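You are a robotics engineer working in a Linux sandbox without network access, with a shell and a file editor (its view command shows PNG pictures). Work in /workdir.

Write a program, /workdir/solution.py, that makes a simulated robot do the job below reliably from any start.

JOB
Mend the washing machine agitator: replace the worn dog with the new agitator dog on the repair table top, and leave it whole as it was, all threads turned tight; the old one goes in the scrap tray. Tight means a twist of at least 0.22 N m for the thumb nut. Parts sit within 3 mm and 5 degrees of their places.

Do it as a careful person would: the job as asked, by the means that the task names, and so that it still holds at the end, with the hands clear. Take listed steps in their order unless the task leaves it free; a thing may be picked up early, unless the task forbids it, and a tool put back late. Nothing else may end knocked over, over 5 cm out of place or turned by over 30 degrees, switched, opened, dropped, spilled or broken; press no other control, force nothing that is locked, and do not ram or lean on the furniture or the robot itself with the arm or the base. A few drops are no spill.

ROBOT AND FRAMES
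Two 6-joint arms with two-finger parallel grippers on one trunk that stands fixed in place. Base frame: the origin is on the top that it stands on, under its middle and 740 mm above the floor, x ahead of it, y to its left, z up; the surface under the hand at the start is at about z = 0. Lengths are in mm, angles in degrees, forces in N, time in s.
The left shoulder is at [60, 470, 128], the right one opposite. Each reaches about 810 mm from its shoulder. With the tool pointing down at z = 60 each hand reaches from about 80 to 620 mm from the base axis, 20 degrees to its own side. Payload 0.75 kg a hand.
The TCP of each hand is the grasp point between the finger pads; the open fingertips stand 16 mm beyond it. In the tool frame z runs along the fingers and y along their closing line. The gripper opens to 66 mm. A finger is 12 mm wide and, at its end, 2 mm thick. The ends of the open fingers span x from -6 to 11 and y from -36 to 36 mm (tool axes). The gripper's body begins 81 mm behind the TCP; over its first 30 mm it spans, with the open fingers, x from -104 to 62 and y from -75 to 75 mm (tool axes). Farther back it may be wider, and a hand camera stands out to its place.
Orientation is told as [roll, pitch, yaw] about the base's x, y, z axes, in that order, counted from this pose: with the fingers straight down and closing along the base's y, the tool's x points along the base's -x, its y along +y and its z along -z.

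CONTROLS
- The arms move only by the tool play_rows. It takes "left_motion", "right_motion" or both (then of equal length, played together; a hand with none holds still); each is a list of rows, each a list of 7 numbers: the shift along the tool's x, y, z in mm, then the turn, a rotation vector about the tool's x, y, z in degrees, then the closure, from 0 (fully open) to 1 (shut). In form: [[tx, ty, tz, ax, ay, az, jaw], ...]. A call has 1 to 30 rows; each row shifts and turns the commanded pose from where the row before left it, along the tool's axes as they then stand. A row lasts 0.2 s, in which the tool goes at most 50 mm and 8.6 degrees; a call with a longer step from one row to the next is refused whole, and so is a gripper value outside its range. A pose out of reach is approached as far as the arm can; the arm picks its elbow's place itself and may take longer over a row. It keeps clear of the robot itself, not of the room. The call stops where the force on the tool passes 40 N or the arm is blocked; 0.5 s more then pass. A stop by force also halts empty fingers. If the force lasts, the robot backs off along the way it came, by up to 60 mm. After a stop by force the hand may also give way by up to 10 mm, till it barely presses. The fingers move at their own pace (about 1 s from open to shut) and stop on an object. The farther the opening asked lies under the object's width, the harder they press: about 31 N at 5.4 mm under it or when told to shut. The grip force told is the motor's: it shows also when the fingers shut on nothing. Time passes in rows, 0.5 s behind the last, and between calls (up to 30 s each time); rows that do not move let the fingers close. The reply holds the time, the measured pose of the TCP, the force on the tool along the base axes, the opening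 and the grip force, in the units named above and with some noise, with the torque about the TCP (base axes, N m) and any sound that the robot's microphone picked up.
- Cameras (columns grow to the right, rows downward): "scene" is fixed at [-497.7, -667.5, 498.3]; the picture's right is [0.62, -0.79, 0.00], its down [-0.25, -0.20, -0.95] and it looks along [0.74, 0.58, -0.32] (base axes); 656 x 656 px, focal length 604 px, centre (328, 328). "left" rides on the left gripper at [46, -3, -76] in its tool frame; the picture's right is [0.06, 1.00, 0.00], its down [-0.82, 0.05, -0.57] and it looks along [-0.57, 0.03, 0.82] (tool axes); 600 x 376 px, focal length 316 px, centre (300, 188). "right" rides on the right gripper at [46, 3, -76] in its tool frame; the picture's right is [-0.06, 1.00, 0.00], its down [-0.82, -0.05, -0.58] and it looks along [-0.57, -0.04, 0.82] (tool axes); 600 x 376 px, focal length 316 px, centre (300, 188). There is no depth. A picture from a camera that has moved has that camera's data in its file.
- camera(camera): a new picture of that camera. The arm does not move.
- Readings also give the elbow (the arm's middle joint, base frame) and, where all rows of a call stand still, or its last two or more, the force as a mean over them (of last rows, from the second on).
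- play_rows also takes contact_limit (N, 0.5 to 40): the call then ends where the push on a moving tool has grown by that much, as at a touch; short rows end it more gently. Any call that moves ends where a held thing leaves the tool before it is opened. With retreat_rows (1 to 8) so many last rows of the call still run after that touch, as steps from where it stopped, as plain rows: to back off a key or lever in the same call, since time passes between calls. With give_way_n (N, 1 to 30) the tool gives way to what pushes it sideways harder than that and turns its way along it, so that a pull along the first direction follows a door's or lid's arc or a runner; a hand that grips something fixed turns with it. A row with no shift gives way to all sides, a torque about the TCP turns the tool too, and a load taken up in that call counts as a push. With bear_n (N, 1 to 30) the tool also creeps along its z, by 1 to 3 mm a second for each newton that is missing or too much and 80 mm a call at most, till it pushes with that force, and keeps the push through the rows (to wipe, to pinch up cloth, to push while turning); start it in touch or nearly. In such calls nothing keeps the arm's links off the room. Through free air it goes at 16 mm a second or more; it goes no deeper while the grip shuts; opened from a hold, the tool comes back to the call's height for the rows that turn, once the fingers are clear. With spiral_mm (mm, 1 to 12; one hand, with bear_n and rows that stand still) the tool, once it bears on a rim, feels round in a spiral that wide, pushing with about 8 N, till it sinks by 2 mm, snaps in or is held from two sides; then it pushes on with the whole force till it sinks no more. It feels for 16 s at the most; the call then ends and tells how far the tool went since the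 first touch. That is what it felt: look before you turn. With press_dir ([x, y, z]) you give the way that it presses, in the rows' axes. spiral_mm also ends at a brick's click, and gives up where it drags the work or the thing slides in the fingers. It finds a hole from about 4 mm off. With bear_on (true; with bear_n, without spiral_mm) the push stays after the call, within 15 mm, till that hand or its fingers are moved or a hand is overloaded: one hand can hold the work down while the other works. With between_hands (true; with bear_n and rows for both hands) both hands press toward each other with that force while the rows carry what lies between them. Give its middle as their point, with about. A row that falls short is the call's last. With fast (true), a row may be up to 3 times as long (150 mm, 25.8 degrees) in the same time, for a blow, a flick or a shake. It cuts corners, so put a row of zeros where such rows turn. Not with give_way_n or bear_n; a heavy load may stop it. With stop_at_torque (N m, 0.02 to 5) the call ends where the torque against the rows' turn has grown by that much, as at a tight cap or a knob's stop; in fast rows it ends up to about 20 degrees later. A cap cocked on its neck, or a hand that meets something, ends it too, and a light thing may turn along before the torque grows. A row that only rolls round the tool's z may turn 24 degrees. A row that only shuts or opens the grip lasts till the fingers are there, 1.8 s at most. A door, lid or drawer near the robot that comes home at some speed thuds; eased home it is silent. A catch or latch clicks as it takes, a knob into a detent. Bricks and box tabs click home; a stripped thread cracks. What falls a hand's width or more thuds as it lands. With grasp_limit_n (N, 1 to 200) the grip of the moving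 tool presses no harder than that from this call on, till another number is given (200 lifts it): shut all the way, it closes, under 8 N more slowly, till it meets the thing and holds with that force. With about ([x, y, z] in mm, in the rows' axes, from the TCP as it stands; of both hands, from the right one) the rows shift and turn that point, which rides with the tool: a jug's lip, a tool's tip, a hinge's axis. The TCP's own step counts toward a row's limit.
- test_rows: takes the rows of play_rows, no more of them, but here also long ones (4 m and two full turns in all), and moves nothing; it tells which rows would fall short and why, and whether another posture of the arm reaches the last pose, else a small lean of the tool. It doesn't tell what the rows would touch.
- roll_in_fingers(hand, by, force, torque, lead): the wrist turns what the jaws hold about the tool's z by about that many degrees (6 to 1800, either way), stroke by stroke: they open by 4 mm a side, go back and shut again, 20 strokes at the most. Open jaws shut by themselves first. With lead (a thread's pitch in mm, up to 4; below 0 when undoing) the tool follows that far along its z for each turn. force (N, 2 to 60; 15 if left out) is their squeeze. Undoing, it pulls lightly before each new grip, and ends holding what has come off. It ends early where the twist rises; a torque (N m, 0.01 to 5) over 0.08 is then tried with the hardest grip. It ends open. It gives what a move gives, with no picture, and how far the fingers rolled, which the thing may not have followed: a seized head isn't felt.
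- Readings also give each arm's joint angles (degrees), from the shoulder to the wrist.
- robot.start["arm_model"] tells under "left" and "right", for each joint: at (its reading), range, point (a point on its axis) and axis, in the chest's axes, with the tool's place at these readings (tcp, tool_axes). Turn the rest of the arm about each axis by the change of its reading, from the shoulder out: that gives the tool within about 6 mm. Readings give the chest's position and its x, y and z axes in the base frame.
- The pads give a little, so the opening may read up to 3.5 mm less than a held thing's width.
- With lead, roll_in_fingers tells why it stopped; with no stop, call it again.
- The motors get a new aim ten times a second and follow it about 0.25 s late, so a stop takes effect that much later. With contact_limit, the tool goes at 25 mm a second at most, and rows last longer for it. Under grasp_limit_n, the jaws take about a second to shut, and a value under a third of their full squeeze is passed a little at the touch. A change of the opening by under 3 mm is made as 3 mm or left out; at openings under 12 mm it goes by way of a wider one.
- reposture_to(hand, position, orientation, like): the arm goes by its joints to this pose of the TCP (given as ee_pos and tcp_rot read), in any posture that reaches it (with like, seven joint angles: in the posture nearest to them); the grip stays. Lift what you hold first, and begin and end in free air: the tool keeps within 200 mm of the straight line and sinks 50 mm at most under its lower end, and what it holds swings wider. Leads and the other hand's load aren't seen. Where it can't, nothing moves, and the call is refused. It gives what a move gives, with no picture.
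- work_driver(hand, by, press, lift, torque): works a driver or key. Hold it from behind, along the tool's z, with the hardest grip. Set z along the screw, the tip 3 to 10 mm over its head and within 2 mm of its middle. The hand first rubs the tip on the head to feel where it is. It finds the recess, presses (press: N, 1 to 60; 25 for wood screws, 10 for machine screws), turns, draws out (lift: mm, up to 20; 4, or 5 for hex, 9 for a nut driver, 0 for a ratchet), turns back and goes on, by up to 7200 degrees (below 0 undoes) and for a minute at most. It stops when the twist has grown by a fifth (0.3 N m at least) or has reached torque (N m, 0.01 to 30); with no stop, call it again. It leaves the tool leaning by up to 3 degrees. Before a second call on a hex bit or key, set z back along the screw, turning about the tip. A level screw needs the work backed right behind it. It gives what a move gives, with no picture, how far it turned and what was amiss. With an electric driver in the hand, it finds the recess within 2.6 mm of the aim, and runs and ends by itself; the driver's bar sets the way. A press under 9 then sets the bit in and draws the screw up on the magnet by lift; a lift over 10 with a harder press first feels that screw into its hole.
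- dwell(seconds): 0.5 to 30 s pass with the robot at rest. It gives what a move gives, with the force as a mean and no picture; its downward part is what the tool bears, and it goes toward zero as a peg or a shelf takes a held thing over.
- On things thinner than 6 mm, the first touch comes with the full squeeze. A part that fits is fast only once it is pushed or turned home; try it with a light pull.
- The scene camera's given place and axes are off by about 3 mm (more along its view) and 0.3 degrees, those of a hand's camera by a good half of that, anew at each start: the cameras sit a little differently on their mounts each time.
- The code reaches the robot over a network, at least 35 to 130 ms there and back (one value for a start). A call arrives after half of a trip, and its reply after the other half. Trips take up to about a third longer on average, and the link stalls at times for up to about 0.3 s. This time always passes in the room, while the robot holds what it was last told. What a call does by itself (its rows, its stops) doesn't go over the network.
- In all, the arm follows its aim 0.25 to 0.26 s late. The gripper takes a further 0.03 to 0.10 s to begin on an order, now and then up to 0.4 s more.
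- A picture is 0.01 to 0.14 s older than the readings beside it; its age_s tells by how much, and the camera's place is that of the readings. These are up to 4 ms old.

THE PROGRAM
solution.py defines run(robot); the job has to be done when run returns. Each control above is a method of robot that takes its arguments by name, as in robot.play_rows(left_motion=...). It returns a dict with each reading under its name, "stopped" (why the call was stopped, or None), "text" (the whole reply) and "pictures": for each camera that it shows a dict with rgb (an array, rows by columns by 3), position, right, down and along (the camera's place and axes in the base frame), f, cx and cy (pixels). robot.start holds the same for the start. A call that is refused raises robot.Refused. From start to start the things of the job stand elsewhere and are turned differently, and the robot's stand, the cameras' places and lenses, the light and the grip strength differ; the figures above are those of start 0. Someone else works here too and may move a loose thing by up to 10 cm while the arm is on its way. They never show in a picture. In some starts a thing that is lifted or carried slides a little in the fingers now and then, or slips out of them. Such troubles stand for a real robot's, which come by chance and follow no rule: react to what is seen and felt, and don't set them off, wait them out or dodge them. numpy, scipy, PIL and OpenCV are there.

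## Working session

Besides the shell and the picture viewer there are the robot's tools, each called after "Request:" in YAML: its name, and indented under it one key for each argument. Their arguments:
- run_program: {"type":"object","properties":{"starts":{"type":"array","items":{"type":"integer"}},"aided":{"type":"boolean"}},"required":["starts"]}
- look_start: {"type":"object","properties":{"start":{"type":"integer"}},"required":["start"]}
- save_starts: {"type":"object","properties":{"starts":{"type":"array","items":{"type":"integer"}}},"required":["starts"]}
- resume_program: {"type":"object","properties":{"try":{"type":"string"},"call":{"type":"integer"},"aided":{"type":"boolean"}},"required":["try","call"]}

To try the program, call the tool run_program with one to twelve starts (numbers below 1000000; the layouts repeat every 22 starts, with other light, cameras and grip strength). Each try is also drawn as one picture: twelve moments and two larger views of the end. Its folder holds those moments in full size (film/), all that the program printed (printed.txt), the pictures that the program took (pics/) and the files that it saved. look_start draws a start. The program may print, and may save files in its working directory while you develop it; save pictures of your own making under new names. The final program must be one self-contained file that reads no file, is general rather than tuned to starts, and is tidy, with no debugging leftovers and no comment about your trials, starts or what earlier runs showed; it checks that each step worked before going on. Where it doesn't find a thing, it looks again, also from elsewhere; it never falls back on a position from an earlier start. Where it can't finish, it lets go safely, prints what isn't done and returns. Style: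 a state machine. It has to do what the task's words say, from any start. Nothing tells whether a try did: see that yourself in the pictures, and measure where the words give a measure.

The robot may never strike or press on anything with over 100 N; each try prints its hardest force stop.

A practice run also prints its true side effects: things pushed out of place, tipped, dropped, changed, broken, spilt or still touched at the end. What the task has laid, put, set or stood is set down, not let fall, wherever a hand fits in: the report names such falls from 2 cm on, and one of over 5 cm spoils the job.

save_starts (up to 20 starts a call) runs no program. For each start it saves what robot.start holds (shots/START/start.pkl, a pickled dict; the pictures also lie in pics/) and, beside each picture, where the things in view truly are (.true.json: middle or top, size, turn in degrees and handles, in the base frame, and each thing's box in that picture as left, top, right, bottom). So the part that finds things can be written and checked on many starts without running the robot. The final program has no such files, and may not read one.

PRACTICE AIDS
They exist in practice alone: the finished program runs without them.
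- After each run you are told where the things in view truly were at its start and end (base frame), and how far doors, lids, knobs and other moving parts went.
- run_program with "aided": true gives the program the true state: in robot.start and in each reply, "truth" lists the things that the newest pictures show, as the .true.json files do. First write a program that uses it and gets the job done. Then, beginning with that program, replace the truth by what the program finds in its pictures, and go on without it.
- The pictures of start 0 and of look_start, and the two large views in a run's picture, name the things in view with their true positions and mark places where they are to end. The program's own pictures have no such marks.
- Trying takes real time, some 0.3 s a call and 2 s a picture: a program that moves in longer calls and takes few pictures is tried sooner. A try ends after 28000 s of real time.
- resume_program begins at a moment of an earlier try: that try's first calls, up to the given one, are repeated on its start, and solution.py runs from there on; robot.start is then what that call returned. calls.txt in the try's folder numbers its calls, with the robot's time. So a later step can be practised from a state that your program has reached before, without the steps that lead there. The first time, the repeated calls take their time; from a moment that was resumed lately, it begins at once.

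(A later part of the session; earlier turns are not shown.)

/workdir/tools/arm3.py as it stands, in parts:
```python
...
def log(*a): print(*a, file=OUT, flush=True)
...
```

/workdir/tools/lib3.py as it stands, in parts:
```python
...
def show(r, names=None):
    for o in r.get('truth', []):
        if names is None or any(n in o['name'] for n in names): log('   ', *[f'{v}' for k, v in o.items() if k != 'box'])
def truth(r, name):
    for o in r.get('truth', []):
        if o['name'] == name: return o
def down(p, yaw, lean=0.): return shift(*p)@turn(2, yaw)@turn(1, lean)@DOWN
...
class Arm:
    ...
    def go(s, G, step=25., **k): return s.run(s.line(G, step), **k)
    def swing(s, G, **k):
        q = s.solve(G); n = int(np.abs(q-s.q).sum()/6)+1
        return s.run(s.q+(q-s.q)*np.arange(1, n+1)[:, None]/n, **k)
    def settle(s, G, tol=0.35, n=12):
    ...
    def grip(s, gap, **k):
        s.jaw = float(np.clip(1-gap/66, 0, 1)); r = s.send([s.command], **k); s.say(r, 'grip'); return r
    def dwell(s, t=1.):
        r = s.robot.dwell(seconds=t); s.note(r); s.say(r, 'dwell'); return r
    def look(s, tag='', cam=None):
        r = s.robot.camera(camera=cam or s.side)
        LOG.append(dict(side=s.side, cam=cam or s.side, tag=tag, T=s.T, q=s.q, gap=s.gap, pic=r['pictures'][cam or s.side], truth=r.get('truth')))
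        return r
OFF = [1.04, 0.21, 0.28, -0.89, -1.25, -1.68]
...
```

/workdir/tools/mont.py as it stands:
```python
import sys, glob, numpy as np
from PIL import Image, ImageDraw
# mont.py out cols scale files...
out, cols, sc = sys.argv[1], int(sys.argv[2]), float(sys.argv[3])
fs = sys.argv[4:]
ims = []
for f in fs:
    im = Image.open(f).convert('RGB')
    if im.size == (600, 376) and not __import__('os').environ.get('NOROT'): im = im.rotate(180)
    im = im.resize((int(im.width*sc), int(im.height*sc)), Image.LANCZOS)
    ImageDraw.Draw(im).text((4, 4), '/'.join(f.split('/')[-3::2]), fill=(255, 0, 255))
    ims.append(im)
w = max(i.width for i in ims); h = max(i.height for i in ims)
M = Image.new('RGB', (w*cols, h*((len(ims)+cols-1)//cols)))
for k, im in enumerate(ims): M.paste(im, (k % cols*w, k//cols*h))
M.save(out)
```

```bash
cd /workdir && cut -c1-420 runs/007_start21/out.txt
```

```text
az70 [142, -244, 330] [ 70.06 -19.26  90.01  -0.   109.29   0.01] every row is in reach ['every row is in reach', 'truth']
az78 [110, -235, 330] [ 77.99 -19.29  90.04  -0.   109.29  -0.06] right hand would fall short: row 1 (row 1: the arm would meet the robot's body; short by 11.0 mm and 3.0 degrees; no clear posture reaches the last pose from here; it does with the tool turned by [-8.0, 13.0, 0.0] degrees about the base axes) ['right hand would fall short', 'truth']
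az85 [81, -231, 330] [ 84.98 -19.35  90.09  -0.   109.3   -0.07] right hand would fall short: row 1 (row 1: the arm would meet the robot's body; short by 44.0 mm and 11.0 degrees; no clear posture reaches the last pose from here; it does with the tool turned by [1.0, 15.0, 0.0] degrees about the base axes) ['right hand would fall short', 'truth']
az96 [35, -231, 330] [ 95.97 -19.28  90.03  -0.   109.29  -0.08] right hand would fall short: row 1 (row 1: the arm would meet the robot's body; short by 90.0 mm and 22.0 degrees; no clear posture reaches the last pose from here; it does with the tool turned by [-3.0, 30.0, 0.0] degrees about the base axes) ['right hand would fall short', 'truth']
az110 [-22, -244, 330] [109.94 -19.26  90.01  -0.   109.29  -0.11] right hand would fall short: row 1 (row 1: the arm would meet the robot's body; short by 143.0 mm and 36.0 degrees; no clear posture reaches the last pose from here) ['right hand would fall short', 'truth']
az70 [173, -160, 330] [ 69.97  -2.39  73.02  -0.   109.42  -0.08] every row is in reach ['every row is in reach', 'truth']
az78 [129, -147, 330] [ 77.94  -2.32  72.94  -0.   109.43  -0.11] right hand would fall short: row 1 (row 1: the arm would meet the robot's body; short by 14.0 mm and 3.0 degrees; no clear posture reaches the last pose from here; it does with the tool turned by [-8.0, 13.0, 0.0] degrees about the base axes) ['right hand would fall short', 'truth']
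az85 [89, -141, 330] [ 84.96  -2.33  72.94  -0.   109.43  -0.09] right hand would fall short: row 1 (row 1: the arm would meet the robot's body; short by 65.0 mm and 14.0 degrees; no clear posture reaches the last pose from here; it does with the tool turned by [1.0, 15.0, 0.0] degrees about the base axes) ['right hand would fall short', 'truth']
az96 [26, -142, 330] [ 95.92  -2.43  73.06  -0.   109.41  -0.13] right hand would fall short: row 1 (row 1: the arm would meet the robot's body; short by 133.0 mm and 28.0 degrees; no clear posture reaches the last pose from here) ['right hand would fall short', 'truth']
az110 [-53, -160, 330] [110.03  -2.39  73.02  -0.   109.42  -0.02] right hand would fall short: row 1 (row 1: the arm would meet the robot's body; short by 202.0 mm and 44.0 degrees; no clear posture reaches the last pose from here) ['right hand would fall short', 'truth']
az70 [142, -244, 200] [ 70.06 -22.19 117.65  -0.    84.58   0.01] every row is in reach ['every row is in reach', 'truth']
az78 [110, -235, 200] [ 77.99 -22.22 117.67  -0.    84.59  -0.06] right hand would fall short: row 1 (row 1: the arm would meet the robot's body; short by 9.0 mm and 2.0 degrees; no clear posture reaches the last pose from here; it does with the tool turned by [-8.0, 13.0, 0.0] degrees about the base axes) ['right hand would fall short', 'truth']
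az85 [81, -231, 200] [ 84.98 -22.29 117.73  -0.    84.6   -0.07] right hand would fall short: row 1 (row 1: the arm would meet the robot's body; short by 45.0 mm and 10.0 degrees; no clear posture reaches the last pose from here; it does with the tool turned by [1.0, 15.0, 0.0] degrees about the base axes) ['right hand would fall short', 'truth']
az96 [35, -231, 200] [ 95.97 -22.21 117.67  -0.    84.58  -0.08] right hand would fall short: row 1 (row 1: the arm would meet the robot's body; short by 93.0 mm and 22.0 degrees; no clear posture reaches the last pose from here; it does with the tool turned by [-3.0, 30.0, 0.0] degrees about the base axes) ['right hand would fall short', 'truth']
az110 [-22, -244, 200] [109.94 -22.19 117.65  -0.    84.58  -0.11] right hand would fall short: row 1 (row 1: the arm would meet the robot's body; short by 148.0 mm and 36.0 degrees; no clear posture reaches the last pose from here) ['right hand would fall short', 'truth']
az70 [173, -160, 200] [ 69.97  -5.27 101.48  -0.    83.83  -0.08] every row is in reach ['every row is in reach', 'truth']
az78 [129, -147, 200] [ 77.94  -5.21 101.41  -0.    83.83  -0.11] right hand would fall short: row 1 (row 1: the arm would meet the robot's body; short by 11.0 mm and 2.0 degrees; no clear posture reaches the last pose from here; it does with the tool turned by [-8.0, 13.0, 0.0] degrees about the base axes) ['right hand would fall short', 'truth']
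az85 [89, -141, 200] [ 84.96  -5.21 101.42  -0.    83.83  -0.09] right hand would fall short: row 1 (row 1: the arm would meet the robot's body; short by 65.0 mm and 13.0 degrees; no clear posture reaches the last pose from here; it does with the tool turned by [1.0, 15.0, 0.0] degrees about the base axes) ['right hand would fall short', 'truth']
az96 [26, -142, 200] [ 95.92  -5.31 101.52  -0.    83.82  -0.13] right hand would fall short: row 1 (row 1: the arm would meet the robot's body; short by 136.0 mm and 27.0 degrees; no clear posture reaches the last pose from here) ['right hand would fall short', 'truth']
az110 [-53, -160, 200] [110.03  -5.27 101.48  -0.    83.83  -0.02] right hand would fall short: row 1 (row 1: the arm would meet the robot's body; short by 208.0 mm and 44.0 degrees; no clear posture reaches the last pose from here) ['right hand would fall short', 'truth']
az70 [142, -244, 60] [ 70.06 -11.95 137.43  -0.01  54.56   0.01] every row is in reach ['every row is in reach', 'truth']
az78 [110, -235, 60] [ 77.99 -11.98 137.46  -0.01  54.56  -0.06] right hand would fall short: row 1 (row 1: the arm would meet the robot's body; short by 7.0 mm and 1.0 degrees; no clear posture reaches the last pose from here; it does with the tool turned by [-8.0, 13.0, 0.0] degrees about the base axes) ['right hand would fall short', 'truth']
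az85 [81, -231, 60] [ 84.98 -12.04 137.52  -0.01  54.56  -0.07] right hand would fall short: row 1 (row 1: the arm would meet the robot's body; short by 50.0 mm and 10.0 degrees; no clear posture reaches the last pose from here; it does with the tool turned by [1.0, 15.0, 0.0] degrees about the base axes) ['right hand would fall short', 'truth']
az96 [35, -231, 60] [ 95.97 -11.97 137.45  -0.01  54.56  -0.08] right hand would fall short: row 1 (row 1: the arm would meet the robot's body; short by 104.0 mm and 21.0 degrees; no clear posture reaches the last pose from here; it does with the tool turned by [-3.0, 30.0, 0.0] degrees about the base axes) ['right hand would fall short', 'truth']
az110 [-22, -244, 60] [109.94 -11.95 137.43  -0.01  54.56  -0.11] right hand would fall short: row 1 (row 1: the arm would meet the robot's body; short by 165.0 mm and 35.0 degrees; no clear posture reaches the last pose from here) ['right hand would fall short', 'truth']
az70 [173, -160, 60] [ 69.97   3.68 119.43  -0.01  56.93  -0.08] every row is in reach ['every row is in reach', 'truth']
az78 [129, -147, 60] [ 77.94   3.73 119.36  -0.01  56.95  -0.11] right hand would fall short: row 1 (row 1: the arm would meet the robot's body; short by 10.0 mm and 2.0 degrees; no clear posture reaches the last pose from here; it does with the tool turned by [-8.0, 13.0, 0.0] degrees about the base axes) ['right hand would fall short', 'truth']
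az85 [89, -141, 60] [ 84.96   3.73 119.36  -0.01  56.95  -0.08] right hand would fall short: row 1 (row 1: the arm would meet the robot's body; short by 70.0 mm and 12.0 degrees; no clear posture reaches the last pose from here; it does with the tool turned by [1.0, 15.0, 0.0] degrees about the base axes) ['right hand would fall short', 'truth']
az96 [26, -142, 60] [ 95.92   3.64 119.47  -0.01  56.92  -0.13] right hand would fall short: row 1 (row 1: the arm would meet the robot's body; short by 148.0 mm and 27.0 degrees; no clear posture reaches the last pose from here) ['right hand would fall short', 'truth']
az110 [-53, -160, 60] [110.03   3.68 119.43  -0.01  56.93  -0.02] right hand would fall short: row 1 (row 1: the arm would meet the robot's body; short by 226.0 mm and 43.0 degrees; no clear posture reaches the last pose from here) ['right hand would fall short', 'truth']
az-70 [173, -780, 300] [-69.97  -4.12  80.97  -0.   103.19  -0.02] right hand would fall short: row 1 (row 1: the arm would meet the robot's body; short by 34.0 mm and 7.0 degrees; no clear posture reaches the last pose from here; it does with the tool turned by [-5.0, 14.0, 0.0] degrees about the base axes) ['right hand would fall short', 'truth']
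az-80 [117, -795, 300] [-80.05  -4.12  80.97  -0.   103.19  -0.1 ] right hand would fall short: row 1 (row 1: the arm would meet the robot's body; short by 98.0 mm and 20.0 degrees; no clear posture reaches the last pose from here; it does with the tool turned by [-5.0, 30.0, 0.0] degrees about the base axes) ['right hand would fall short', 'truth']
az-90 [60, -800, 300] [-90.    -4.11  80.96  -0.   103.19  -0.05] right hand would fall short: row 1 (row 1: the arm would meet the robot's body; short by 153.0 mm and 31.0 degrees; no clear posture reaches the last pose from here) ['right hand would fall short', 'truth']
az-120 [-105, -756, 300] [-119.98   -4.07   80.92   -0.    103.2    -0.03] right hand would fall short: row 1 (row 1: the arm would meet the robot's body; short by 275.0 mm and 61.0 degrees; no clear posture reaches the last pose from here) ['right hand would fall short', 'truth']
ag [36, -238, 260] [ 95.91 -23.5  107.21   0.04  96.28  95.87] right hand would fall short: row 1 (row 1: the arm would meet the robot's body; short by 87.0 mm and 0.0 degrees; no clear posture reaches the last pose from here; it does with the tool turned by [0.0, 30.0, 0.0] degrees about the base axes) ['right hand would fall short', 'truth']
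ag [36, -238, 260] [ 95.93 -23.47 107.19  -0.05  96.3  -74.12] right hand would fall short: row 1 (row 1: the arm would meet the robot's body; short by 89.0 mm and 38.0 degrees; no clear posture reaches the last pose from here; it does with the tool turned by [5.0, 30.0, 0.0] degrees about the base axes) ['right hand would fall short', 'truth']
```

```bash
cd /workdir && cat > tools/e16.py <<'EOF'
def main(robot):
    h = Arm(robot, 'right', OFF); A = np.array([199., -99, 0.])
    at = lambda z, d=(0, 0, 0), lean=30, y=0: down(A+[0, 0, z]+d, y, lean)
    h.jaw = 1-56/66
    h.swing(at(290)); h.look('cup'); h.go(at(255), 10); h.settle(at(255), 0.8, 3); h.look('cup'); h.go(at(230), 8); h.settle(at(230), 0.8, 3); h.look('cup'); h.grip(0); r = h.look('held'); show(r, ['cup', 'base'])
    for d, step in [((30, 0, 0), 4), ((70, 0, 0), 8), ((70, -50, 0), 4), ((70, -100, 0), 8), ((0, -50, 0), 8), ((0, 0, 0), 16)]:
        h.go(at(230, d), step); r = h.look('drag'); show(r, ['cup', 'base']); h.look('drag', 'scene')
    h.grip(56); h.go(at(290), 10); r = h.look('after'); show(r, ['cup', 'base'])
    A[:2] = truth(r, 'agitator base')['centre'][:2]
    h.go(at(270, lean=0)); h.go(at(232, lean=0), 8); h.settle(at(232, lean=0), 0.8, 3); h.grip(0)
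    for z in range(233, 246):
        h.go(at(z, lean=0), relax=False, learn=False); r = h.look('pull'); show(r, ['cup', 'base'])
    h.go(at(265, lean=0), 5); h.dwell(1); h.look('held'); h.go(at(250, lean=0), 5); h.settle(at(250, lean=0), 0.6, 4)
    for z in [244, 240, 238, 236, 235, 234, 233, 232, 231, 230, 229, 228, 227, 226]:
        h.go(at(z, lean=0), relax=False, learn=False); r = h.look('push'); show(r, ['cup'])
        if h.force[2] > 30: break
    h.go(at(232, lean=0)); h.grip(52); h.go(at(280, lean=0)); r = h.look('after'); show(r, ['cup', 'base'])
EOF
cat tools/lib3.py tools/e16.py > solution.py
```

```text
(no output)
```

Request:
run_program:
  starts: [0]
  aided: true

```text
start 0: the program ran to its end; ended at 80 s after 97 calls; force stops 0; side effects: none; picture: runs/021_start0/film.png
truly, at the start (base frame, mm): agitator base middle [199.0, -99.0, 105.0], turned -104.0 degrees; thrust ring middle [199.0, -99.0, 57.0], turned -104.0 degrees; agitator dog middle [39.0, -170.0, 11.0], turned 13.0 degrees; auger sleeve middle [199.0, -99.0, 108.0], turned -104.0 degrees; retainer plate middle [199.0, -99.0, 166.0], turned -104.0 degrees; softener cup middle [199.0, -99.0, 198.0], turned -104.0 degrees; scrap top [191.0, 164.0, 4.0], turned -56.0 degrees; leaflet middle [507.0, -301.0, 133.0], turned -91.0 degrees; washer parts box middle [530.0, 420.0, 40.0], turned -78.0 degrees
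truly, at the end (base frame, mm): agitator base middle [202.0, -110.0, 105.0], turned -103.0 degrees; thrust ring middle [202.0, -110.0, 57.0], turned -103.0 degrees; agitator dog middle [39.0, -170.0, 11.0], turned 13.0 degrees; auger sleeve middle [202.0, -110.0, 108.0], turned -103.0 degrees; retainer plate middle [202.0, -110.0, 166.0], turned -103.0 degrees; softener cup middle [202.0, -110.0, 198.0], turned -105.0 degrees; scrap top [191.0, 164.0, 4.0], turned -56.0 degrees; scrap tray middle [191.0, 164.0, 11.0], turned -56.0 degrees; washer parts box middle [530.0, 420.0, 40.0], turned -78.0 degrees; leaflet middle [507.0, -301.0, 133.0], turned -91.0 degrees
```

```bash
cd /workdir && cut -c1-190 runs/021_start0/out.txt | sed 's/dq \[[^]]*\]//; s/\[220.0, 220.0, 210.0\]//; s/\[84.0, 84.0, 73.0\]//'
```

```text
t=5.8 [199.9 -98.2 289. ] [-0.4 30.1 -0.2] err [ 0.85  0.77 -0.98]  F [3.4 5.5 3.7] [-0.03, 0.04, 0.05] gap 56.0 0.1 
t=7.9 [199.2 -99.2 254.4] [ 0.1 29.9 -0.1] err [ 0.17 -0.16 -0.65]  F [ 0.3  1.5 -0.2] [0.02, 0.03, 0.0] gap 56.0 0.0 
t=7.9 [199.2 -99.2 254.4] [ 0.1 29.9 -0.1] settled 0 [ 0.17 -0.16 -0.65  0.08 -0.14 -0.13] F [ 0.3  1.5 -0.2] [0.02, 0.03, 0.0] gap 56.0 0.0 
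t=10.0 [199.  -99.1 230. ] [ 0.1 30.1  0.3] err [-0.04 -0.15 -0.05]  F [-0.9 -0.9 -1.8] [0.07, -0.04, -0.03] gap 56.0 0.1 
t=10.0 [199.  -99.1 230. ] [ 0.1 30.1  0.3] settled 0 [-0.04 -0.15 -0.05  0.06  0.12  0.24] F [-0.9 -0.9 -1.8] [0.07, -0.04, -0.03] gap 56.0 0.1 
t=11.5 [199.3 -98.6 229.8] [ 0.3 30.   0.3] grip F [-3.2 -2.1 -0.9] [0.19, -0.04, -0.06] gap 27.9 31.2 
    agitator base [199.0, -100.0, 105.0]  -104.0 0 [0.0, 210.0]
    softener cup [199.0, -100.0, 198.0]  -104.0 0 [161.0, 234.0]
t=14.4 [222.  -97.1 229.8] [ 0.2 30.6  1.1] err [-6.97  1.92 -0.21]  F [-4.9 -1.8 -0.6] [0.05, 0.07, -0.01] gap 27.9 31.0 
   >> ['heard: pop']
    agitator base [221.0, -98.0, 105.0]  -104.0 0 [0.0, 210.0]
    softener cup [222.0, -99.0, 198.0]  -103.0 0 [161.0, 235.0]
t=17.1 [263.3 -96.3 229.5] [-0.2 30.3  0.7] err [-5.72  2.71 -0.54]  F [-7.6 -3.5 -1.1] [0.06, 0.04, -0.05] gap 27.9 31.2 
    agitator base [263.0, -98.0, 105.0]  -104.0 0 [0.0, 210.0]
    softener cup [264.0, -99.0, 198.0]  -104.0 0 [161.0, 234.0]
t=21.3 [ 267.3 -145.   229.6] [ 0.9 29.9  0.6] err [-1.69  4.03 -0.37]  F [2.9 6.5 1.5] [0.11, 0.1, 0.1] gap 27.9 30.4 
    agitator base [267.0, -146.0, 105.0]  -104.0 0 [0.0, 210.0]
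    softener cup [267.0, -147.0, 198.0]  -104.0 1 [161.0, 235.0]
t=24.1 [ 268.7 -197.9  229.2] [-0.  30.2 -0. ] err [-0.32  1.15 -0.78]  F [4.2 5.5 1.8] [0.08, 0.05, 0.05] gap 27.9 30.9 
    agitator base [267.0, -199.0, 105.0]  -104.0 0 [0.0, 210.0]
    softener cup [267.0, -200.0, 198.0]  -105.0 0 [161.0, 234.0]
t=27.8 [ 207.9 -154.1  230.1] [-0.3 29.2 -1.6] err [ 8.94 -5.09  0.09]  F [ 4.9 -0.8  2.3] [-0.1, 0.04, 0.02] gap 27.9 30.6 
    agitator base [209.0, -156.0, 105.0]  -104.0 0 [0.0, 210.0]
    softener cup [208.0, -155.0, 198.0]  -106.0 1 [161.0, 235.0]
t=30.0 [ 202.5 -104.2  230.1] [-0.8 29.9 -0.9] err [ 3.47 -5.25  0.06]  F [-1.7 -7.1 -0.9] [-0.02, 0.04, 0.02] gap 27.9 31.7 
    agitator base [203.0, -107.0, 105.0]  -103.0 0 [0.0, 210.0]
    softener cup [203.0, -106.0, 198.0]  -105.0 1 [160.0, 235.0]
t=32.2 [ 202.3 -104.8  230.3] [-0.9 30.  -0.9] grip F [-1.4 -2.4 -1.4] [0.08, -0.04, 0.01] gap 55.9 0.0 
   >> ['heard: snap']
t=34.9 [197.1 -98.3 289.1] [ 0.  30.2  0.4] err [-1.85  0.73 -0.88]  F [-2.  -1.8 -1.4] [0.06, -0.09, 0.05] gap 55.9 0.1 
    agitator base [203.0, -107.0, 105.0]  -103.0 0 [0.0, 210.0]
    softener cup [203.0, -106.0, 197.0]  -105.0 0 [161.0, 234.0]
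t=37.4 [ 203.  -106.8  269.4] [ 0.   0.1 -0. ] err [-0.02  0.22 -0.62]  F [0.2 1.5 0.6] [-0.05, 0.06, 0.02] gap 55.9 0.0 
t=39.6 [ 203.3 -105.4  232.1] [ 0.1  0.1 -0. ] err [0.28 1.61 0.06]  F [2.3 5.2 2.1] [-0.06, 0.09, -0.03] gap 55.9 0.0 
t=42.4 [ 203.3 -107.2  231.8] [-0.4  0.1 -0. ] settled 2 [ 0.31 -0.2  -0.16 -0.39  0.11 -0.03] F [ 0.7  0.7 -0.2] [0.02, -0.08, -0.01] gap 55.9 0.1 
t=43.6 [ 202.1 -106.6  231.9] [-0.2  0.4 -0. ] grip F [2.8 3.9 1.8] [0.04, 0.15, -0.04] gap 27.9 30.6 
t=44.4 [ 202.1 -106.7  231.9] [-0.1  0.2  0.1] err [-0.91  0.29 -1.05]  F [2.7 8.4 3.1] [-0.36, 0.23, -0.03] gap 27.9 30.9 
    agitator base [203.0, -109.0, 105.0]  -103.0 0 [0.0, 210.0]
    softener cup [202.0, -108.0, 197.0]  -105.0 0 [161.0, 234.0]
t=45.3 [ 202.1 -106.9  231.9] [-0.1  0.2  0.1] err [-0.9   0.09 -2.05]  F [ -1.3  -1.6 -11.7] [0.36, -0.14, 0.03] gap 27.9 30.9 
    agitator base [202.0, -109.0, 105.0]  -103.0 0 [0.0, 210.0]
    softener cup [202.0, -108.0, 197.0]  -105.0 0 [161.0, 234.0]
t=46.2 [ 202.1 -106.9  231.9] [-0.1  0.2  0.1] err [-0.9   0.09 -3.05]  F [-2.2 -1.  -9. ] [0.22, -0.03, 0.02] gap 27.9 30.7 
    agitator base [202.0, -109.0, 105.0]  -103.0 0 [0.0, 210.0]
    softener cup [202.0, -108.0, 197.0]  -105.0 0 [161.0, 234.0]
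t=47.1 [ 202.1 -106.9  231.9] [-0.1  0.2  0.1] err [-0.9   0.09 -4.05]  F [ -2.1  -1.8 -10.2] [0.28, -0.1, 0.03] gap 27.9 30.7 
    agitator base [202.0, -109.0, 105.0]  -103.0 0 [0.0, 210.0]
    softener cup [202.0, -108.0, 197.0]  -105.0 0 [161.0, 234.0]
t=48.0 [ 202.1 -107.   231.9] [-0.2  0.2  0.1] err [-0.9  -0.01 -5.05]  F [ -2.5  -4.5 -13.9] [0.42, -0.17, 0.06] gap 27.9 31.2 
    agitator base [202.0, -109.0, 105.0]  -103.0 0 [0.0, 210.0]
    softener cup [202.0, -108.0, 197.0]  -105.0 0 [161.0, 234.0]
t=49.0 [ 202.6 -108.2  236.8] [-0.3  0.2 -0. ] err [-0.36 -1.17 -1.15]  F [-2.1 -0.9 -3.4] [0.04, 0.04, 0.02] gap 27.9 31.1 
   >> ['heard: pop']
    agitator base [202.0, -110.0, 105.0]  -103.0 0 [0.0, 210.0]
    softener cup [203.0, -109.0, 202.0]  -105.0 0 [166.0, 239.0]
t=49.9 [ 202.4 -108.   237.4] [-0.3  0.1  0.1] err [-0.57 -0.97 -1.65]  F [-3.5 -6.7 -2.9] [0.05, 0.05, 0.09] gap 27.9 30.9 
    agitator base [202.0, -110.0, 105.0]  -103.0 0 [0.0, 210.0]
    softener cup [203.0, -109.0, 203.0]  -105.0 0 [166.0, 239.0]
t=50.8 [ 202.4 -107.9  237.3] [-0.4  0.1  0.1] err [-0.57 -0.87 -2.65]  F [-2.5 -4.9 -3.1] [-0.01, -0.05, 0.05] gap 27.9 30.7 
    agitator base [202.0, -110.0, 105.0]  -103.0 0 [0.0, 210.0]
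    softener cup [203.0, -109.0, 203.0]  -105.0 0 [166.0, 239.0]
t=51.7 [ 202.4 -107.9  240.7] [-0.3  0.1  0. ] err [-0.56 -0.94 -0.35]  F [-2.3 -5.1 -4.6] [-0.02, -0.06, 0.06] gap 27.9 31.3 
    agitator base [202.0, -110.0, 105.0]  -103.0 0 [0.0, 210.0]
    softener cup [203.0, -109.0, 206.0]  -105.0 0 [169.0, 243.0]
t=52.6 [ 202.5 -107.5  241.5] [-0.2  0.1  0. ] err [-0.46 -0.53 -0.54]  F [-2.  -2.7 -3.2] [-0.16, 0.1, 0.04] gap 27.9 30.9 
    agitator base [202.0, -110.0, 105.0]  -103.0 0 [0.0, 210.0]
    softener cup [203.0, -109.0, 207.0]  -105.0 0 [170.0, 243.0]
t=53.6 [ 202.7 -107.2  243.5] [ 0.  -0.  -0.1] err [-0.26 -0.21  0.47]  F [-0.8 -5.  -3.3] [-0.02, -0.08, -0.05] gap 27.9 31.2 
    agitator base [202.0, -110.0, 105.0]  -103.0 0 [0.0, 210.0]
    softener cup [203.0, -108.0, 209.0]  -105.0 0 [172.0, 246.0]
t=54.5 [ 202.7 -106.9  243. ] [-0.1 -0.  -0.1] err [-0.27  0.09 -1.03]  F [-2.4 -5.6 -3.8] [0.08, 0.05, -0.02] gap 27.9 31.1 
    agitator base [202.0, -110.0, 105.0]  -103.0 0 [0.0, 210.0]
    softener cup [203.0, -108.0, 208.0]  -105.0 0 [171.0, 245.0]
t=55.4 [ 202.8 -106.6  244.9] [-0.1  0.1 -0.1] err [-0.17  0.41 -0.14]  F [-2.6 -4.  -4.2] [-0.04, -0.07, -0.05] gap 27.9 30.5 
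    agitator base [202.0, -110.0, 105.0]  -103.0 0 [0.0, 210.0]
    softener cup [203.0, -108.0, 210.0]  -105.0 0 [173.0, 247.0]
t=57.8 [ 203.  -106.6  264.2] [ 0.   0.  -0.1] err [-0.03  0.38 -0.82]  F [1.5 1.3 0.1] [-0.09, 0.01, 0.02] gap 27.9 30.5 
t=59.4 [ 202.9 -106.6  264.2] [ 0.   0.  -0.1] dwell F [0.8 1.8 0. ] [-0.09, 0.01, -0.02] gap 27.9 31.3 
t=61.3 [ 203.3 -106.6  248.4] [-0.1  0.1  0. ] err [ 0.34  0.44 -1.64]  F [1.  2.7 1. ] [-0.05, -0.05, -0.02] gap 27.9 31.1 
t=62.7 [ 203.  -107.2  250.9] [ 0.2 -0.   0. ] settled 1 [-0.04 -0.24  0.88  0.21 -0.01  0.02] F [-0.2  0.9 -0.5] [0.05, 0.01, 0.03] gap 27.9 31.0 
t=63.5 [ 202.6 -106.9  244.7] [-0.1 -0.1  0. ] err [-0.37  0.11  0.67]  F [0.9 0.  1.3] [-0.06, 0.07, 0.09] gap 27.9 31.8 
    softener cup [203.0, -108.0, 210.0]  -105.0 0 [173.0, 247.0]
t=64.4 [ 202.5 -107.7  241. ] [-0.3  0.1 -0.1] err [-0.46 -0.74  0.95]  F [1.2 5.2 3.5] [-0.14, 0.02, -0.07] gap 27.9 31.0 
    softener cup [203.0, -109.0, 206.0]  -105.0 0 [170.0, 243.0]
t=65.3 [ 202.4 -108.1  238.7] [-0.2  0.1 -0. ] err [-0.56 -1.06  0.66]  F [2.1 6.7 1.7] [-0.06, 0.05, -0.04] gap 27.9 31.3 
    softener cup [203.0, -109.0, 204.0]  -105.0 0 [167.0, 241.0]
t=66.2 [ 202.5 -108.2  234.8] [-0.3  0.1  0.1] err [-0.47 -1.19 -1.25]  F [-1.  -1.3  1.1] [-0.13, 0.03, -0.03] gap 27.9 30.6 
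    softener cup [202.0, -110.0, 199.0]  -105.0 0 [163.0, 236.0]
t=67.1 [ 202.3 -107.9  233.7] [-0.4  0.2 -0. ] err [-0.68 -0.9  -1.26]  F [-2.2 -6.1 -3. ] [-0.2, 0.03, 0.07] gap 27.9 30.5 
    softener cup [202.0, -109.0, 199.0]  -105.0 0 [163.0, 236.0]
t=68.0 [ 202.3 -108.2  233.7] [-0.2  0.1 -0. ] err [-0.67 -1.2  -0.34]  F [2.  5.  2.1] [-0.18, 0.15, -0.05] gap 27.9 30.4 
    softener cup [202.0, -110.0, 199.0]  -105.0 0 [162.0, 236.0]
t=68.9 [ 202.3 -108.1  233.7] [-0.1  0.1 -0. ] err [-0.67 -1.1   0.66]  F [-1.3 -4.6  2.3] [-0.43, 0.24, 0.07] gap 27.9 30.6 
    softener cup [203.0, -109.0, 199.0]  -105.0 0 [162.0, 236.0]
t=69.9 [ 202.3 -108.2  233.5] [-0.1  0.1 -0. ] err [-0.67 -1.2   1.46]  F [-1.3 -0.8  7.6] [-0.16, 0.12, 0.02] gap 27.9 30.8 
    softener cup [203.0, -109.0, 199.0]  -105.0 0 [162.0, 236.0]
t=70.8 [ 202.3 -108.3  233.6] [-0.1  0.1 -0. ] err [-0.67 -1.3   2.56]  F [-0.9 -2.9  6.6] [-0.2, 0.2, 0.03] gap 27.9 30.8 
    softener cup [203.0, -110.0, 199.0]  -105.0 0 [162.0, 236.0]
t=71.8 [ 202.3 -108.3  233.5] [-0.1 -0.  -0. ] err [-0.67 -1.3   3.47]  F [-1.4 -0.7  9.8] [-0.3, 0.24, 0.01] gap 27.9 30.7 
    softener cup [203.0, -110.0, 199.0]  -105.0 0 [162.0, 236.0]
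t=72.7 [ 202.4 -108.2  233.4] [-0.1  0.1 -0. ] err [-0.57 -1.2   4.36]  F [ 0.1 -0.4 12.1] [-0.45, 0.14, -0.06] gap 27.9 31.2 
    softener cup [203.0, -109.0, 199.0]  -105.0 0 [162.0, 235.0]
t=73.6 [ 202.1 -108.6  232.9] [ 0.1 -0.  -0. ] err [-0.86 -1.61  4.88]  F [-1.9 -1.  10.5] [-0.47, 0.15, 0.01] gap 27.9 30.8 
   >> ['heard: snap']
    softener cup [202.0, -110.0, 198.0]  -105.0 0 [161.0, 234.0]
t=74.5 [ 202.1 -108.6  232.5] [ 0.1 -0.   0.1] err [-0.86 -1.61  5.48]  F [-0.8 -0.4 13.6] [-0.51, 0.24, 0.04] gap 27.9 30.5 
    softener cup [202.0, -110.0, 198.0]  -105.0 0 [161.0, 234.0]
t=75.4 [ 202.1 -108.6  232.4] [ 0.3 -0.1  0.1] err [-0.86 -1.61  6.39]  F [ 0.7  0.7 13.5] [-0.49, 0.23, 0.14] gap 27.9 31.3 
    softener cup [202.0, -110.0, 198.0]  -105.0 0 [161.0, 234.0]
t=76.9 [ 202.1 -108.5  232.4] [-0.1 -0.  -0. ] err [-0.87 -1.51  0.37]  F [-2.1 -5.3 -5.3] [0.51, -0.13, 0.01] gap 27.9 30.7 
t=78.5 [ 202.1 -108.5  232.4] [-0.1 -0.  -0. ] grip F [-0.7 -1.  -0.2] [0.04, -0.01, 0.0] gap 52.1 0.1 
t=80.1 [ 202.3 -108.9  280.3] [-0.3  0.1  0. ] err [-0.67 -1.9   0.29]  F [-2.1 -4.  -3.7] [0.07, 0.02, 0.06] gap 52.1 0.0 
    agitator base [202.0, -110.0, 105.0]  -103.0 0 [0.0, 210.0]
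    softener cup [202.0, -110.0, 198.0]  -105.0 0 [161.0, 234.0]
```

```bash
cd /workdir && python3 - <<'EOF'
import pickle,sys
sys.path.insert(0,'tools')
import numpy as np, cv2
ims=[]
for run in ['018_start0','017_start0']:
    L=pickle.load(open(f'runs/{run}/log.pkl','rb'))
    print(run,[(i,l['tag'],int(l['T'][2,3])) for i,l in enumerate(L)])
L=pickle.load(open('runs/018_start0/log.pkl','rb'))
for i,l in enumerate(L[:20]):
    im=np.ascontiguousarray(l['pic']['rgb'][::-1,::-1]); cv2.putText(im,f"{i} {l['tag']} z{l['T'][2,3]:.0f}",(5,20),0,0.6,(255,0,255),2); ims.append(im)
ims=[ims[i] for i in (0,1,2,3,6,7,8,9,10,11,12,13,14,15,16) if i<len(ims)]
while len(ims)%3: ims.append(ims[0]*0)
cv2.imwrite('tmp/m.png',np.vstack([np.hstack(ims[i:i+3]) for i in range(0,len(ims),3)])[...,::-1])
EOF
```

```text
018_start0 [(0, 'sleeve', 131), (1, 'held', 100), (2, 'held', 324), (3, 'held', 259), (4, 'held', 224), (5, 'held', 224), (6, 'held', 224), (7, 'sleeve on', 234), (8, 'retainer', 54), (9, 'held', 24), (10, 'held', 260), (11, 'held', 237), (12, 'held', 234), (13, 'ret on', 235), (14, 'nut', 50), (15, 'held', 20), (16, 'held', 260), (17, 'held', 233), (18, 'held', 208)]
017_start0 [(0, 'worn', 165), (1, 'worn', 137), (2, 'held', 137), (3, 'held', 146), (4, 'held', 137), (5, 'held', 138), (6, 'held', 142), (7, 'held', 137), (8, 'held', 137), (9, 'held', 137), (10, 'held', 142), (11, 'held', 136), (12, 'held', 143), (13, 'held', 176), (14, 'held', 241), (15, 'held', 37), (16, 'worn table', 59), (17, 'pocket', 240), (18, 'pocket', 165), (19, 'pocket', 146), (20, 'pocket', 145), (21, 'pocket', 145), (22, 'pocket', 160), (23, 'pocket', 160), (24, 'pocket', 160)]
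```

View /workdir/tmp/m.png

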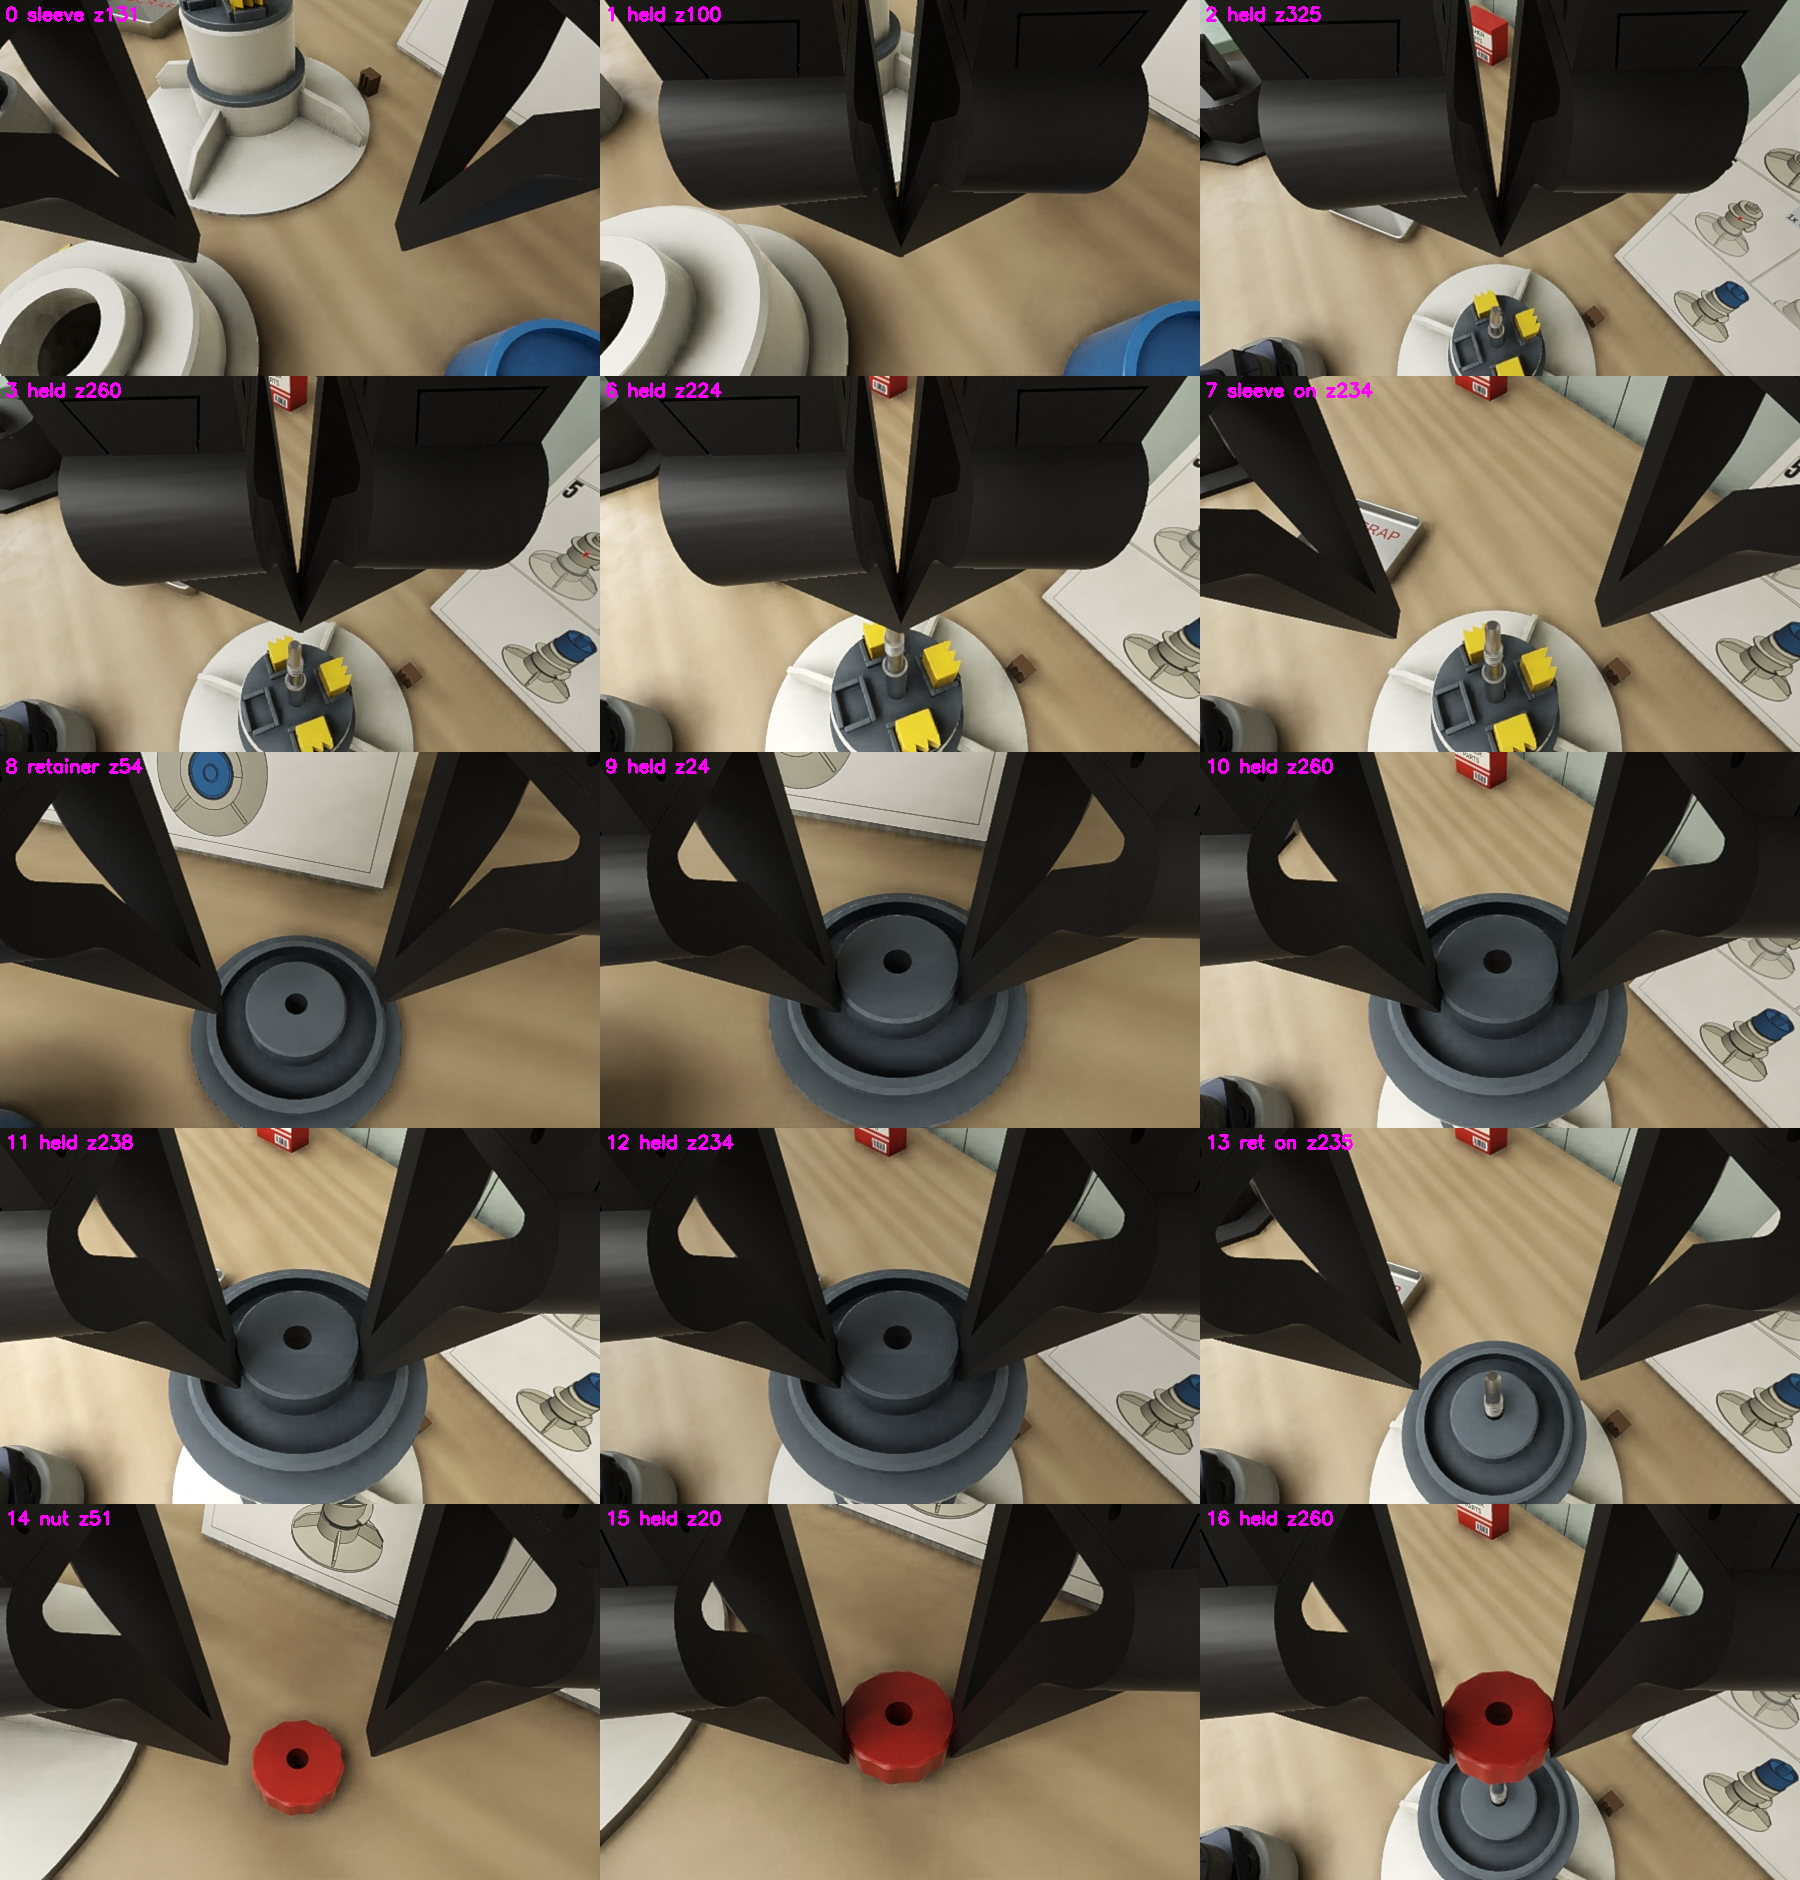

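```bash
cd /workdir && cat > tmp/col.py <<'EOF'
import pickle, json, numpy as np, cv2
np.set_printoptions(precision=2, suppress=True, linewidth=170)
for s in range(22):
    st=pickle.load(open(f'shots/{s}/start.pkl','rb')); out=[]
    for c in ['scene','left','right']:
        p=st['pictures'][c]; g=cv2.GaussianBlur(p['rgb'].astype('float32'),(0,0),1.2)+6
        u=np.log(g[...,0]/g[...,1]); v=np.log(g[...,2]/g[...,1]); L=g[...,1]
        H,W=u.shape; yy,xx=np.mgrid[:H,:W]
        d=np.array(p['along'])+((xx-p['cx'])/p['f'])[...,None]*np.array(p['right'])+((yy-p['cy'])/p['f'])[...,None]*np.array(p['down'])
        C=np.array(p['position']); t=-C[2]/d[...,2]; P=C+d*t[...,None]
        m=(t>0)&(P[...,0]>0)&(P[...,0]<600)&(P[...,1]<600)&(P[...,1]>-750)&(L>70)&(u-v>0.3)&(u-v<1.0)
        out.append(f"{c[0]} {m.mean():.2f} u {np.percentile(u[m],[5,50,95])} v {np.percentile(v[m],[5,50,95])} L {np.percentile(L[m],[5,50,95]).round()}")
    print(s,' | '.join(out))
EOF
python3 tmp/col.py; python3 tools/mont.py tmp/m.png 6 0.5 shots/{0,1,2,3,4,5,6,7,8,9,10,11,12,13,14,15,16,17,18,19,20,21}/pics/000_scene.png
```

```text
0 s 0.13 u [0.13 0.16 0.2 ] v [-0.33 -0.31 -0.25] L [ 99. 139. 163.] | l 0.28 u [0.1  0.12 0.15] v [-0.29 -0.24 -0.22] L [138. 164. 177.] | r 0.33 u [0.11 0.13 0.17] v [-0.32 -0.3  -0.25] L [122. 146. 171.]
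1 s 0.07 u [0.13 0.15 0.18] v [-0.3  -0.29 -0.23] L [109. 139. 164.] | l 0.31 u [0.1  0.12 0.14] v [-0.27 -0.23 -0.21] L [146. 166. 179.] | r 0.22 u [0.15 0.17 0.22] v [-0.36 -0.26 -0.18] L [ 84. 140. 151.]
2 s 0.09 u [0.09 0.11 0.14] v [-0.3  -0.26 -0.23] L [ 87. 113. 178.] | l 0.28 u [0.11 0.14 0.16] v [-0.3  -0.27 -0.24] L [148. 170. 195.] | r 0.11 u [0.09 0.1  0.12] v [-0.28 -0.25 -0.22] L [ 94. 153. 171.]
3 s 0.00 u [0.07 0.12 0.46] v [-0.75 -0.19  0.03] L [ 78.  97. 157.] | l 0.00 u [0.1  0.12 0.14] v [-0.23 -0.2  -0.18] L [ 75. 117. 149.] | r 0.06 u [0.1  0.13 0.15] v [-0.28 -0.23 -0.19] L [ 80. 119. 143.]
4 s 0.17 u [0.07 0.08 0.11] v [-0.29 -0.25 -0.23] L [117. 148. 159.] | l 0.12 u [0.09 0.11 0.13] v [-0.26 -0.22 -0.2 ] L [146. 164. 170.] | r 0.12 u [0.12 0.15 0.18] v [-0.34 -0.32 -0.29] L [ 82. 115. 128.]
5 s 0.20 u [0.13 0.16 0.19] v [-0.28 -0.26 -0.24] L [ 91. 118. 144.] | l 0.01 u [0.07 0.1  0.62] v [-0.24 -0.22 -0.11] L [ 79. 122. 140.] | r 0.14 u [0.14 0.16 0.18] v [-0.31 -0.28 -0.26] L [ 81. 111. 122.]
6 s 0.20 u [0.11 0.13 0.17] v [-0.36 -0.33 -0.28] L [105. 153. 175.] | l 0.33 u [0.11 0.15 0.18] v [-0.36 -0.31 -0.24] L [114. 156. 192.] | r 0.25 u [0.1  0.12 0.16] v [-0.38 -0.36 -0.27] L [115. 174. 205.]
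7 s 0.09 u [0.1  0.12 0.14] v [-0.24 -0.21 -0.19] L [ 93. 128. 146.] | l 0.03 u [0.1  0.12 0.15] v [-0.24 -0.21 -0.19] L [ 98. 152. 175.] | r 0.06 u [0.11 0.12 0.16] v [-0.28 -0.23 -0.19] L [ 90. 139. 162.]
8 s 0.03 u [0.08 0.09 0.11] v [-0.24 -0.22 -0.21] L [ 88. 134. 151.] | l 0.01 u [0.08 0.1  0.12] v [-0.23 -0.22 -0.2 ] L [116. 136. 150.] | r 0.00 u [0.05 0.06 0.12] v [-0.27 -0.25 -0.19] L [ 82. 100. 145.]
9 s 0.25 u [0.11 0.13 0.16] v [-0.27 -0.23 -0.19] L [120. 157. 175.] | l 0.30 u [0.11 0.13 0.16] v [-0.27 -0.22 -0.2 ] L [140. 174. 189.] | r 0.23 u [0.09 0.13 0.15] v [-0.25 -0.23 -0.21] L [ 89. 112. 135.]
10 s 0.19 u [0.19 0.21 0.22] v [-0.33 -0.3  -0.26] L [ 88. 114. 142.] | l 0.30 u [0.1  0.12 0.16] v [-0.27 -0.25 -0.22] L [110. 143. 158.] | r 0.29 u [0.13 0.15 0.17] v [-0.3  -0.27 -0.18] L [ 98. 141. 156.]
11 s 0.11 u [0.18 0.22 0.25] v [-0.37 -0.35 -0.26] L [100. 128. 150.] | l 0.34 u [0.13 0.14 0.16] v [-0.31 -0.26 -0.23] L [149. 166. 183.] | r 0.26 u [0.15 0.18 0.21] v [-0.34 -0.28 -0.16] L [ 98. 165. 186.]
12 s 0.21 u [0.15 0.17 0.2 ] v [-0.36 -0.34 -0.28] L [122. 160. 184.] | l 0.37 u [0.08 0.11 0.14] v [-0.33 -0.27 -0.23] L [117. 148. 162.] | r 0.33 u [0.08 0.1  0.14] v [-0.32 -0.27 -0.23] L [146. 194. 211.]
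13 s 0.18 u [0.14 0.17 0.2 ] v [-0.36 -0.33 -0.3 ] L [ 94. 121. 142.] | l 0.28 u [0.13 0.14 0.17] v [-0.33 -0.3  -0.2 ] L [117. 165. 178.] | r 0.27 u [0.1  0.12 0.14] v [-0.35 -0.32 -0.29] L [ 87. 107. 125.]
14 s 0.10 u [0.16 0.18 0.21] v [-0.32 -0.3  -0.28] L [ 88. 107. 123.] | l 0.34 u [0.11 0.12 0.15] v [-0.28 -0.26 -0.22] L [132. 165. 177.] | r 0.15 u [0.14 0.18 0.2 ] v [-0.38 -0.31 -0.26] L [ 75. 115. 140.]
15 s 0.03 u [0.04 0.05 0.21] v [-0.29 -0.27 -0.25] L [ 93. 143. 153.] | l 0.30 u [0.13 0.15 0.2 ] v [-0.31 -0.27 -0.23] L [141. 178. 202.] | r 0.21 u [0.08 0.1  0.11] v [-0.28 -0.26 -0.24] L [ 88. 104. 119.]
16 s 0.15 u [0.13 0.16 0.18] v [-0.29 -0.26 -0.22] L [ 89. 124. 153.] | l 0.11 u [0.08 0.08 0.11] v [-0.25 -0.23 -0.22] L [115. 135. 143.] | r 0.11 u [0.14 0.16 0.18] v [-0.31 -0.26 -0.24] L [ 77. 122. 139.]
17 s 0.18 u [0.13 0.16 0.18] v [-0.28 -0.25 -0.23] L [ 87. 106. 122.] | l 0.16 u [0.09 0.1  0.13] v [-0.25 -0.22 -0.2 ] L [120. 150. 158.] | r 0.22 u [0.15 0.17 0.2 ] v [-0.32 -0.28 -0.17] L [ 82. 124. 135.]
18 s 0.09 u [0.12 0.13 0.16] v [-0.2  -0.19 -0.17] L [106. 140. 154.] | l 0.01 u [0.12 0.23 0.97] v [-0.2  -0.17 -0.  ] L [ 74. 110. 135.] | r 0.33 u [0.18 0.21 0.25] v [-0.27 -0.25 -0.21] L [ 96. 113. 132.]
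19 s 0.17 u [0.14 0.18 0.23] v [-0.35 -0.32 -0.26] L [ 97. 128. 151.] | l 0.30 u [0.12 0.14 0.18] v [-0.32 -0.27 -0.24] L [123. 153. 166.] | r 0.32 u [0.13 0.15 0.18] v [-0.34 -0.32 -0.28] L [101. 126. 138.]
20 s 0.17 u [0.1  0.12 0.15] v [-0.3  -0.27 -0.22] L [105. 132. 154.] | l 0.11 u [0.08 0.09 0.11] v [-0.29 -0.24 -0.22] L [109. 149. 159.] | r 0.16 u [0.08 0.09 0.1 ] v [-0.29 -0.23 -0.22] L [152. 178. 187.]
21 s 0.14 u [0.1  0.12 0.14] v [-0.24 -0.22 -0.2 ] L [101. 133. 148.] | l 0.05 u [0.1  0.12 0.46] v [-0.22 -0.2  -0.11] L [ 98. 147. 161.] | r 0.11 u [0.12 0.14 0.16] v [-0.24 -0.22 -0.19] L [ 99. 117. 128.]
```

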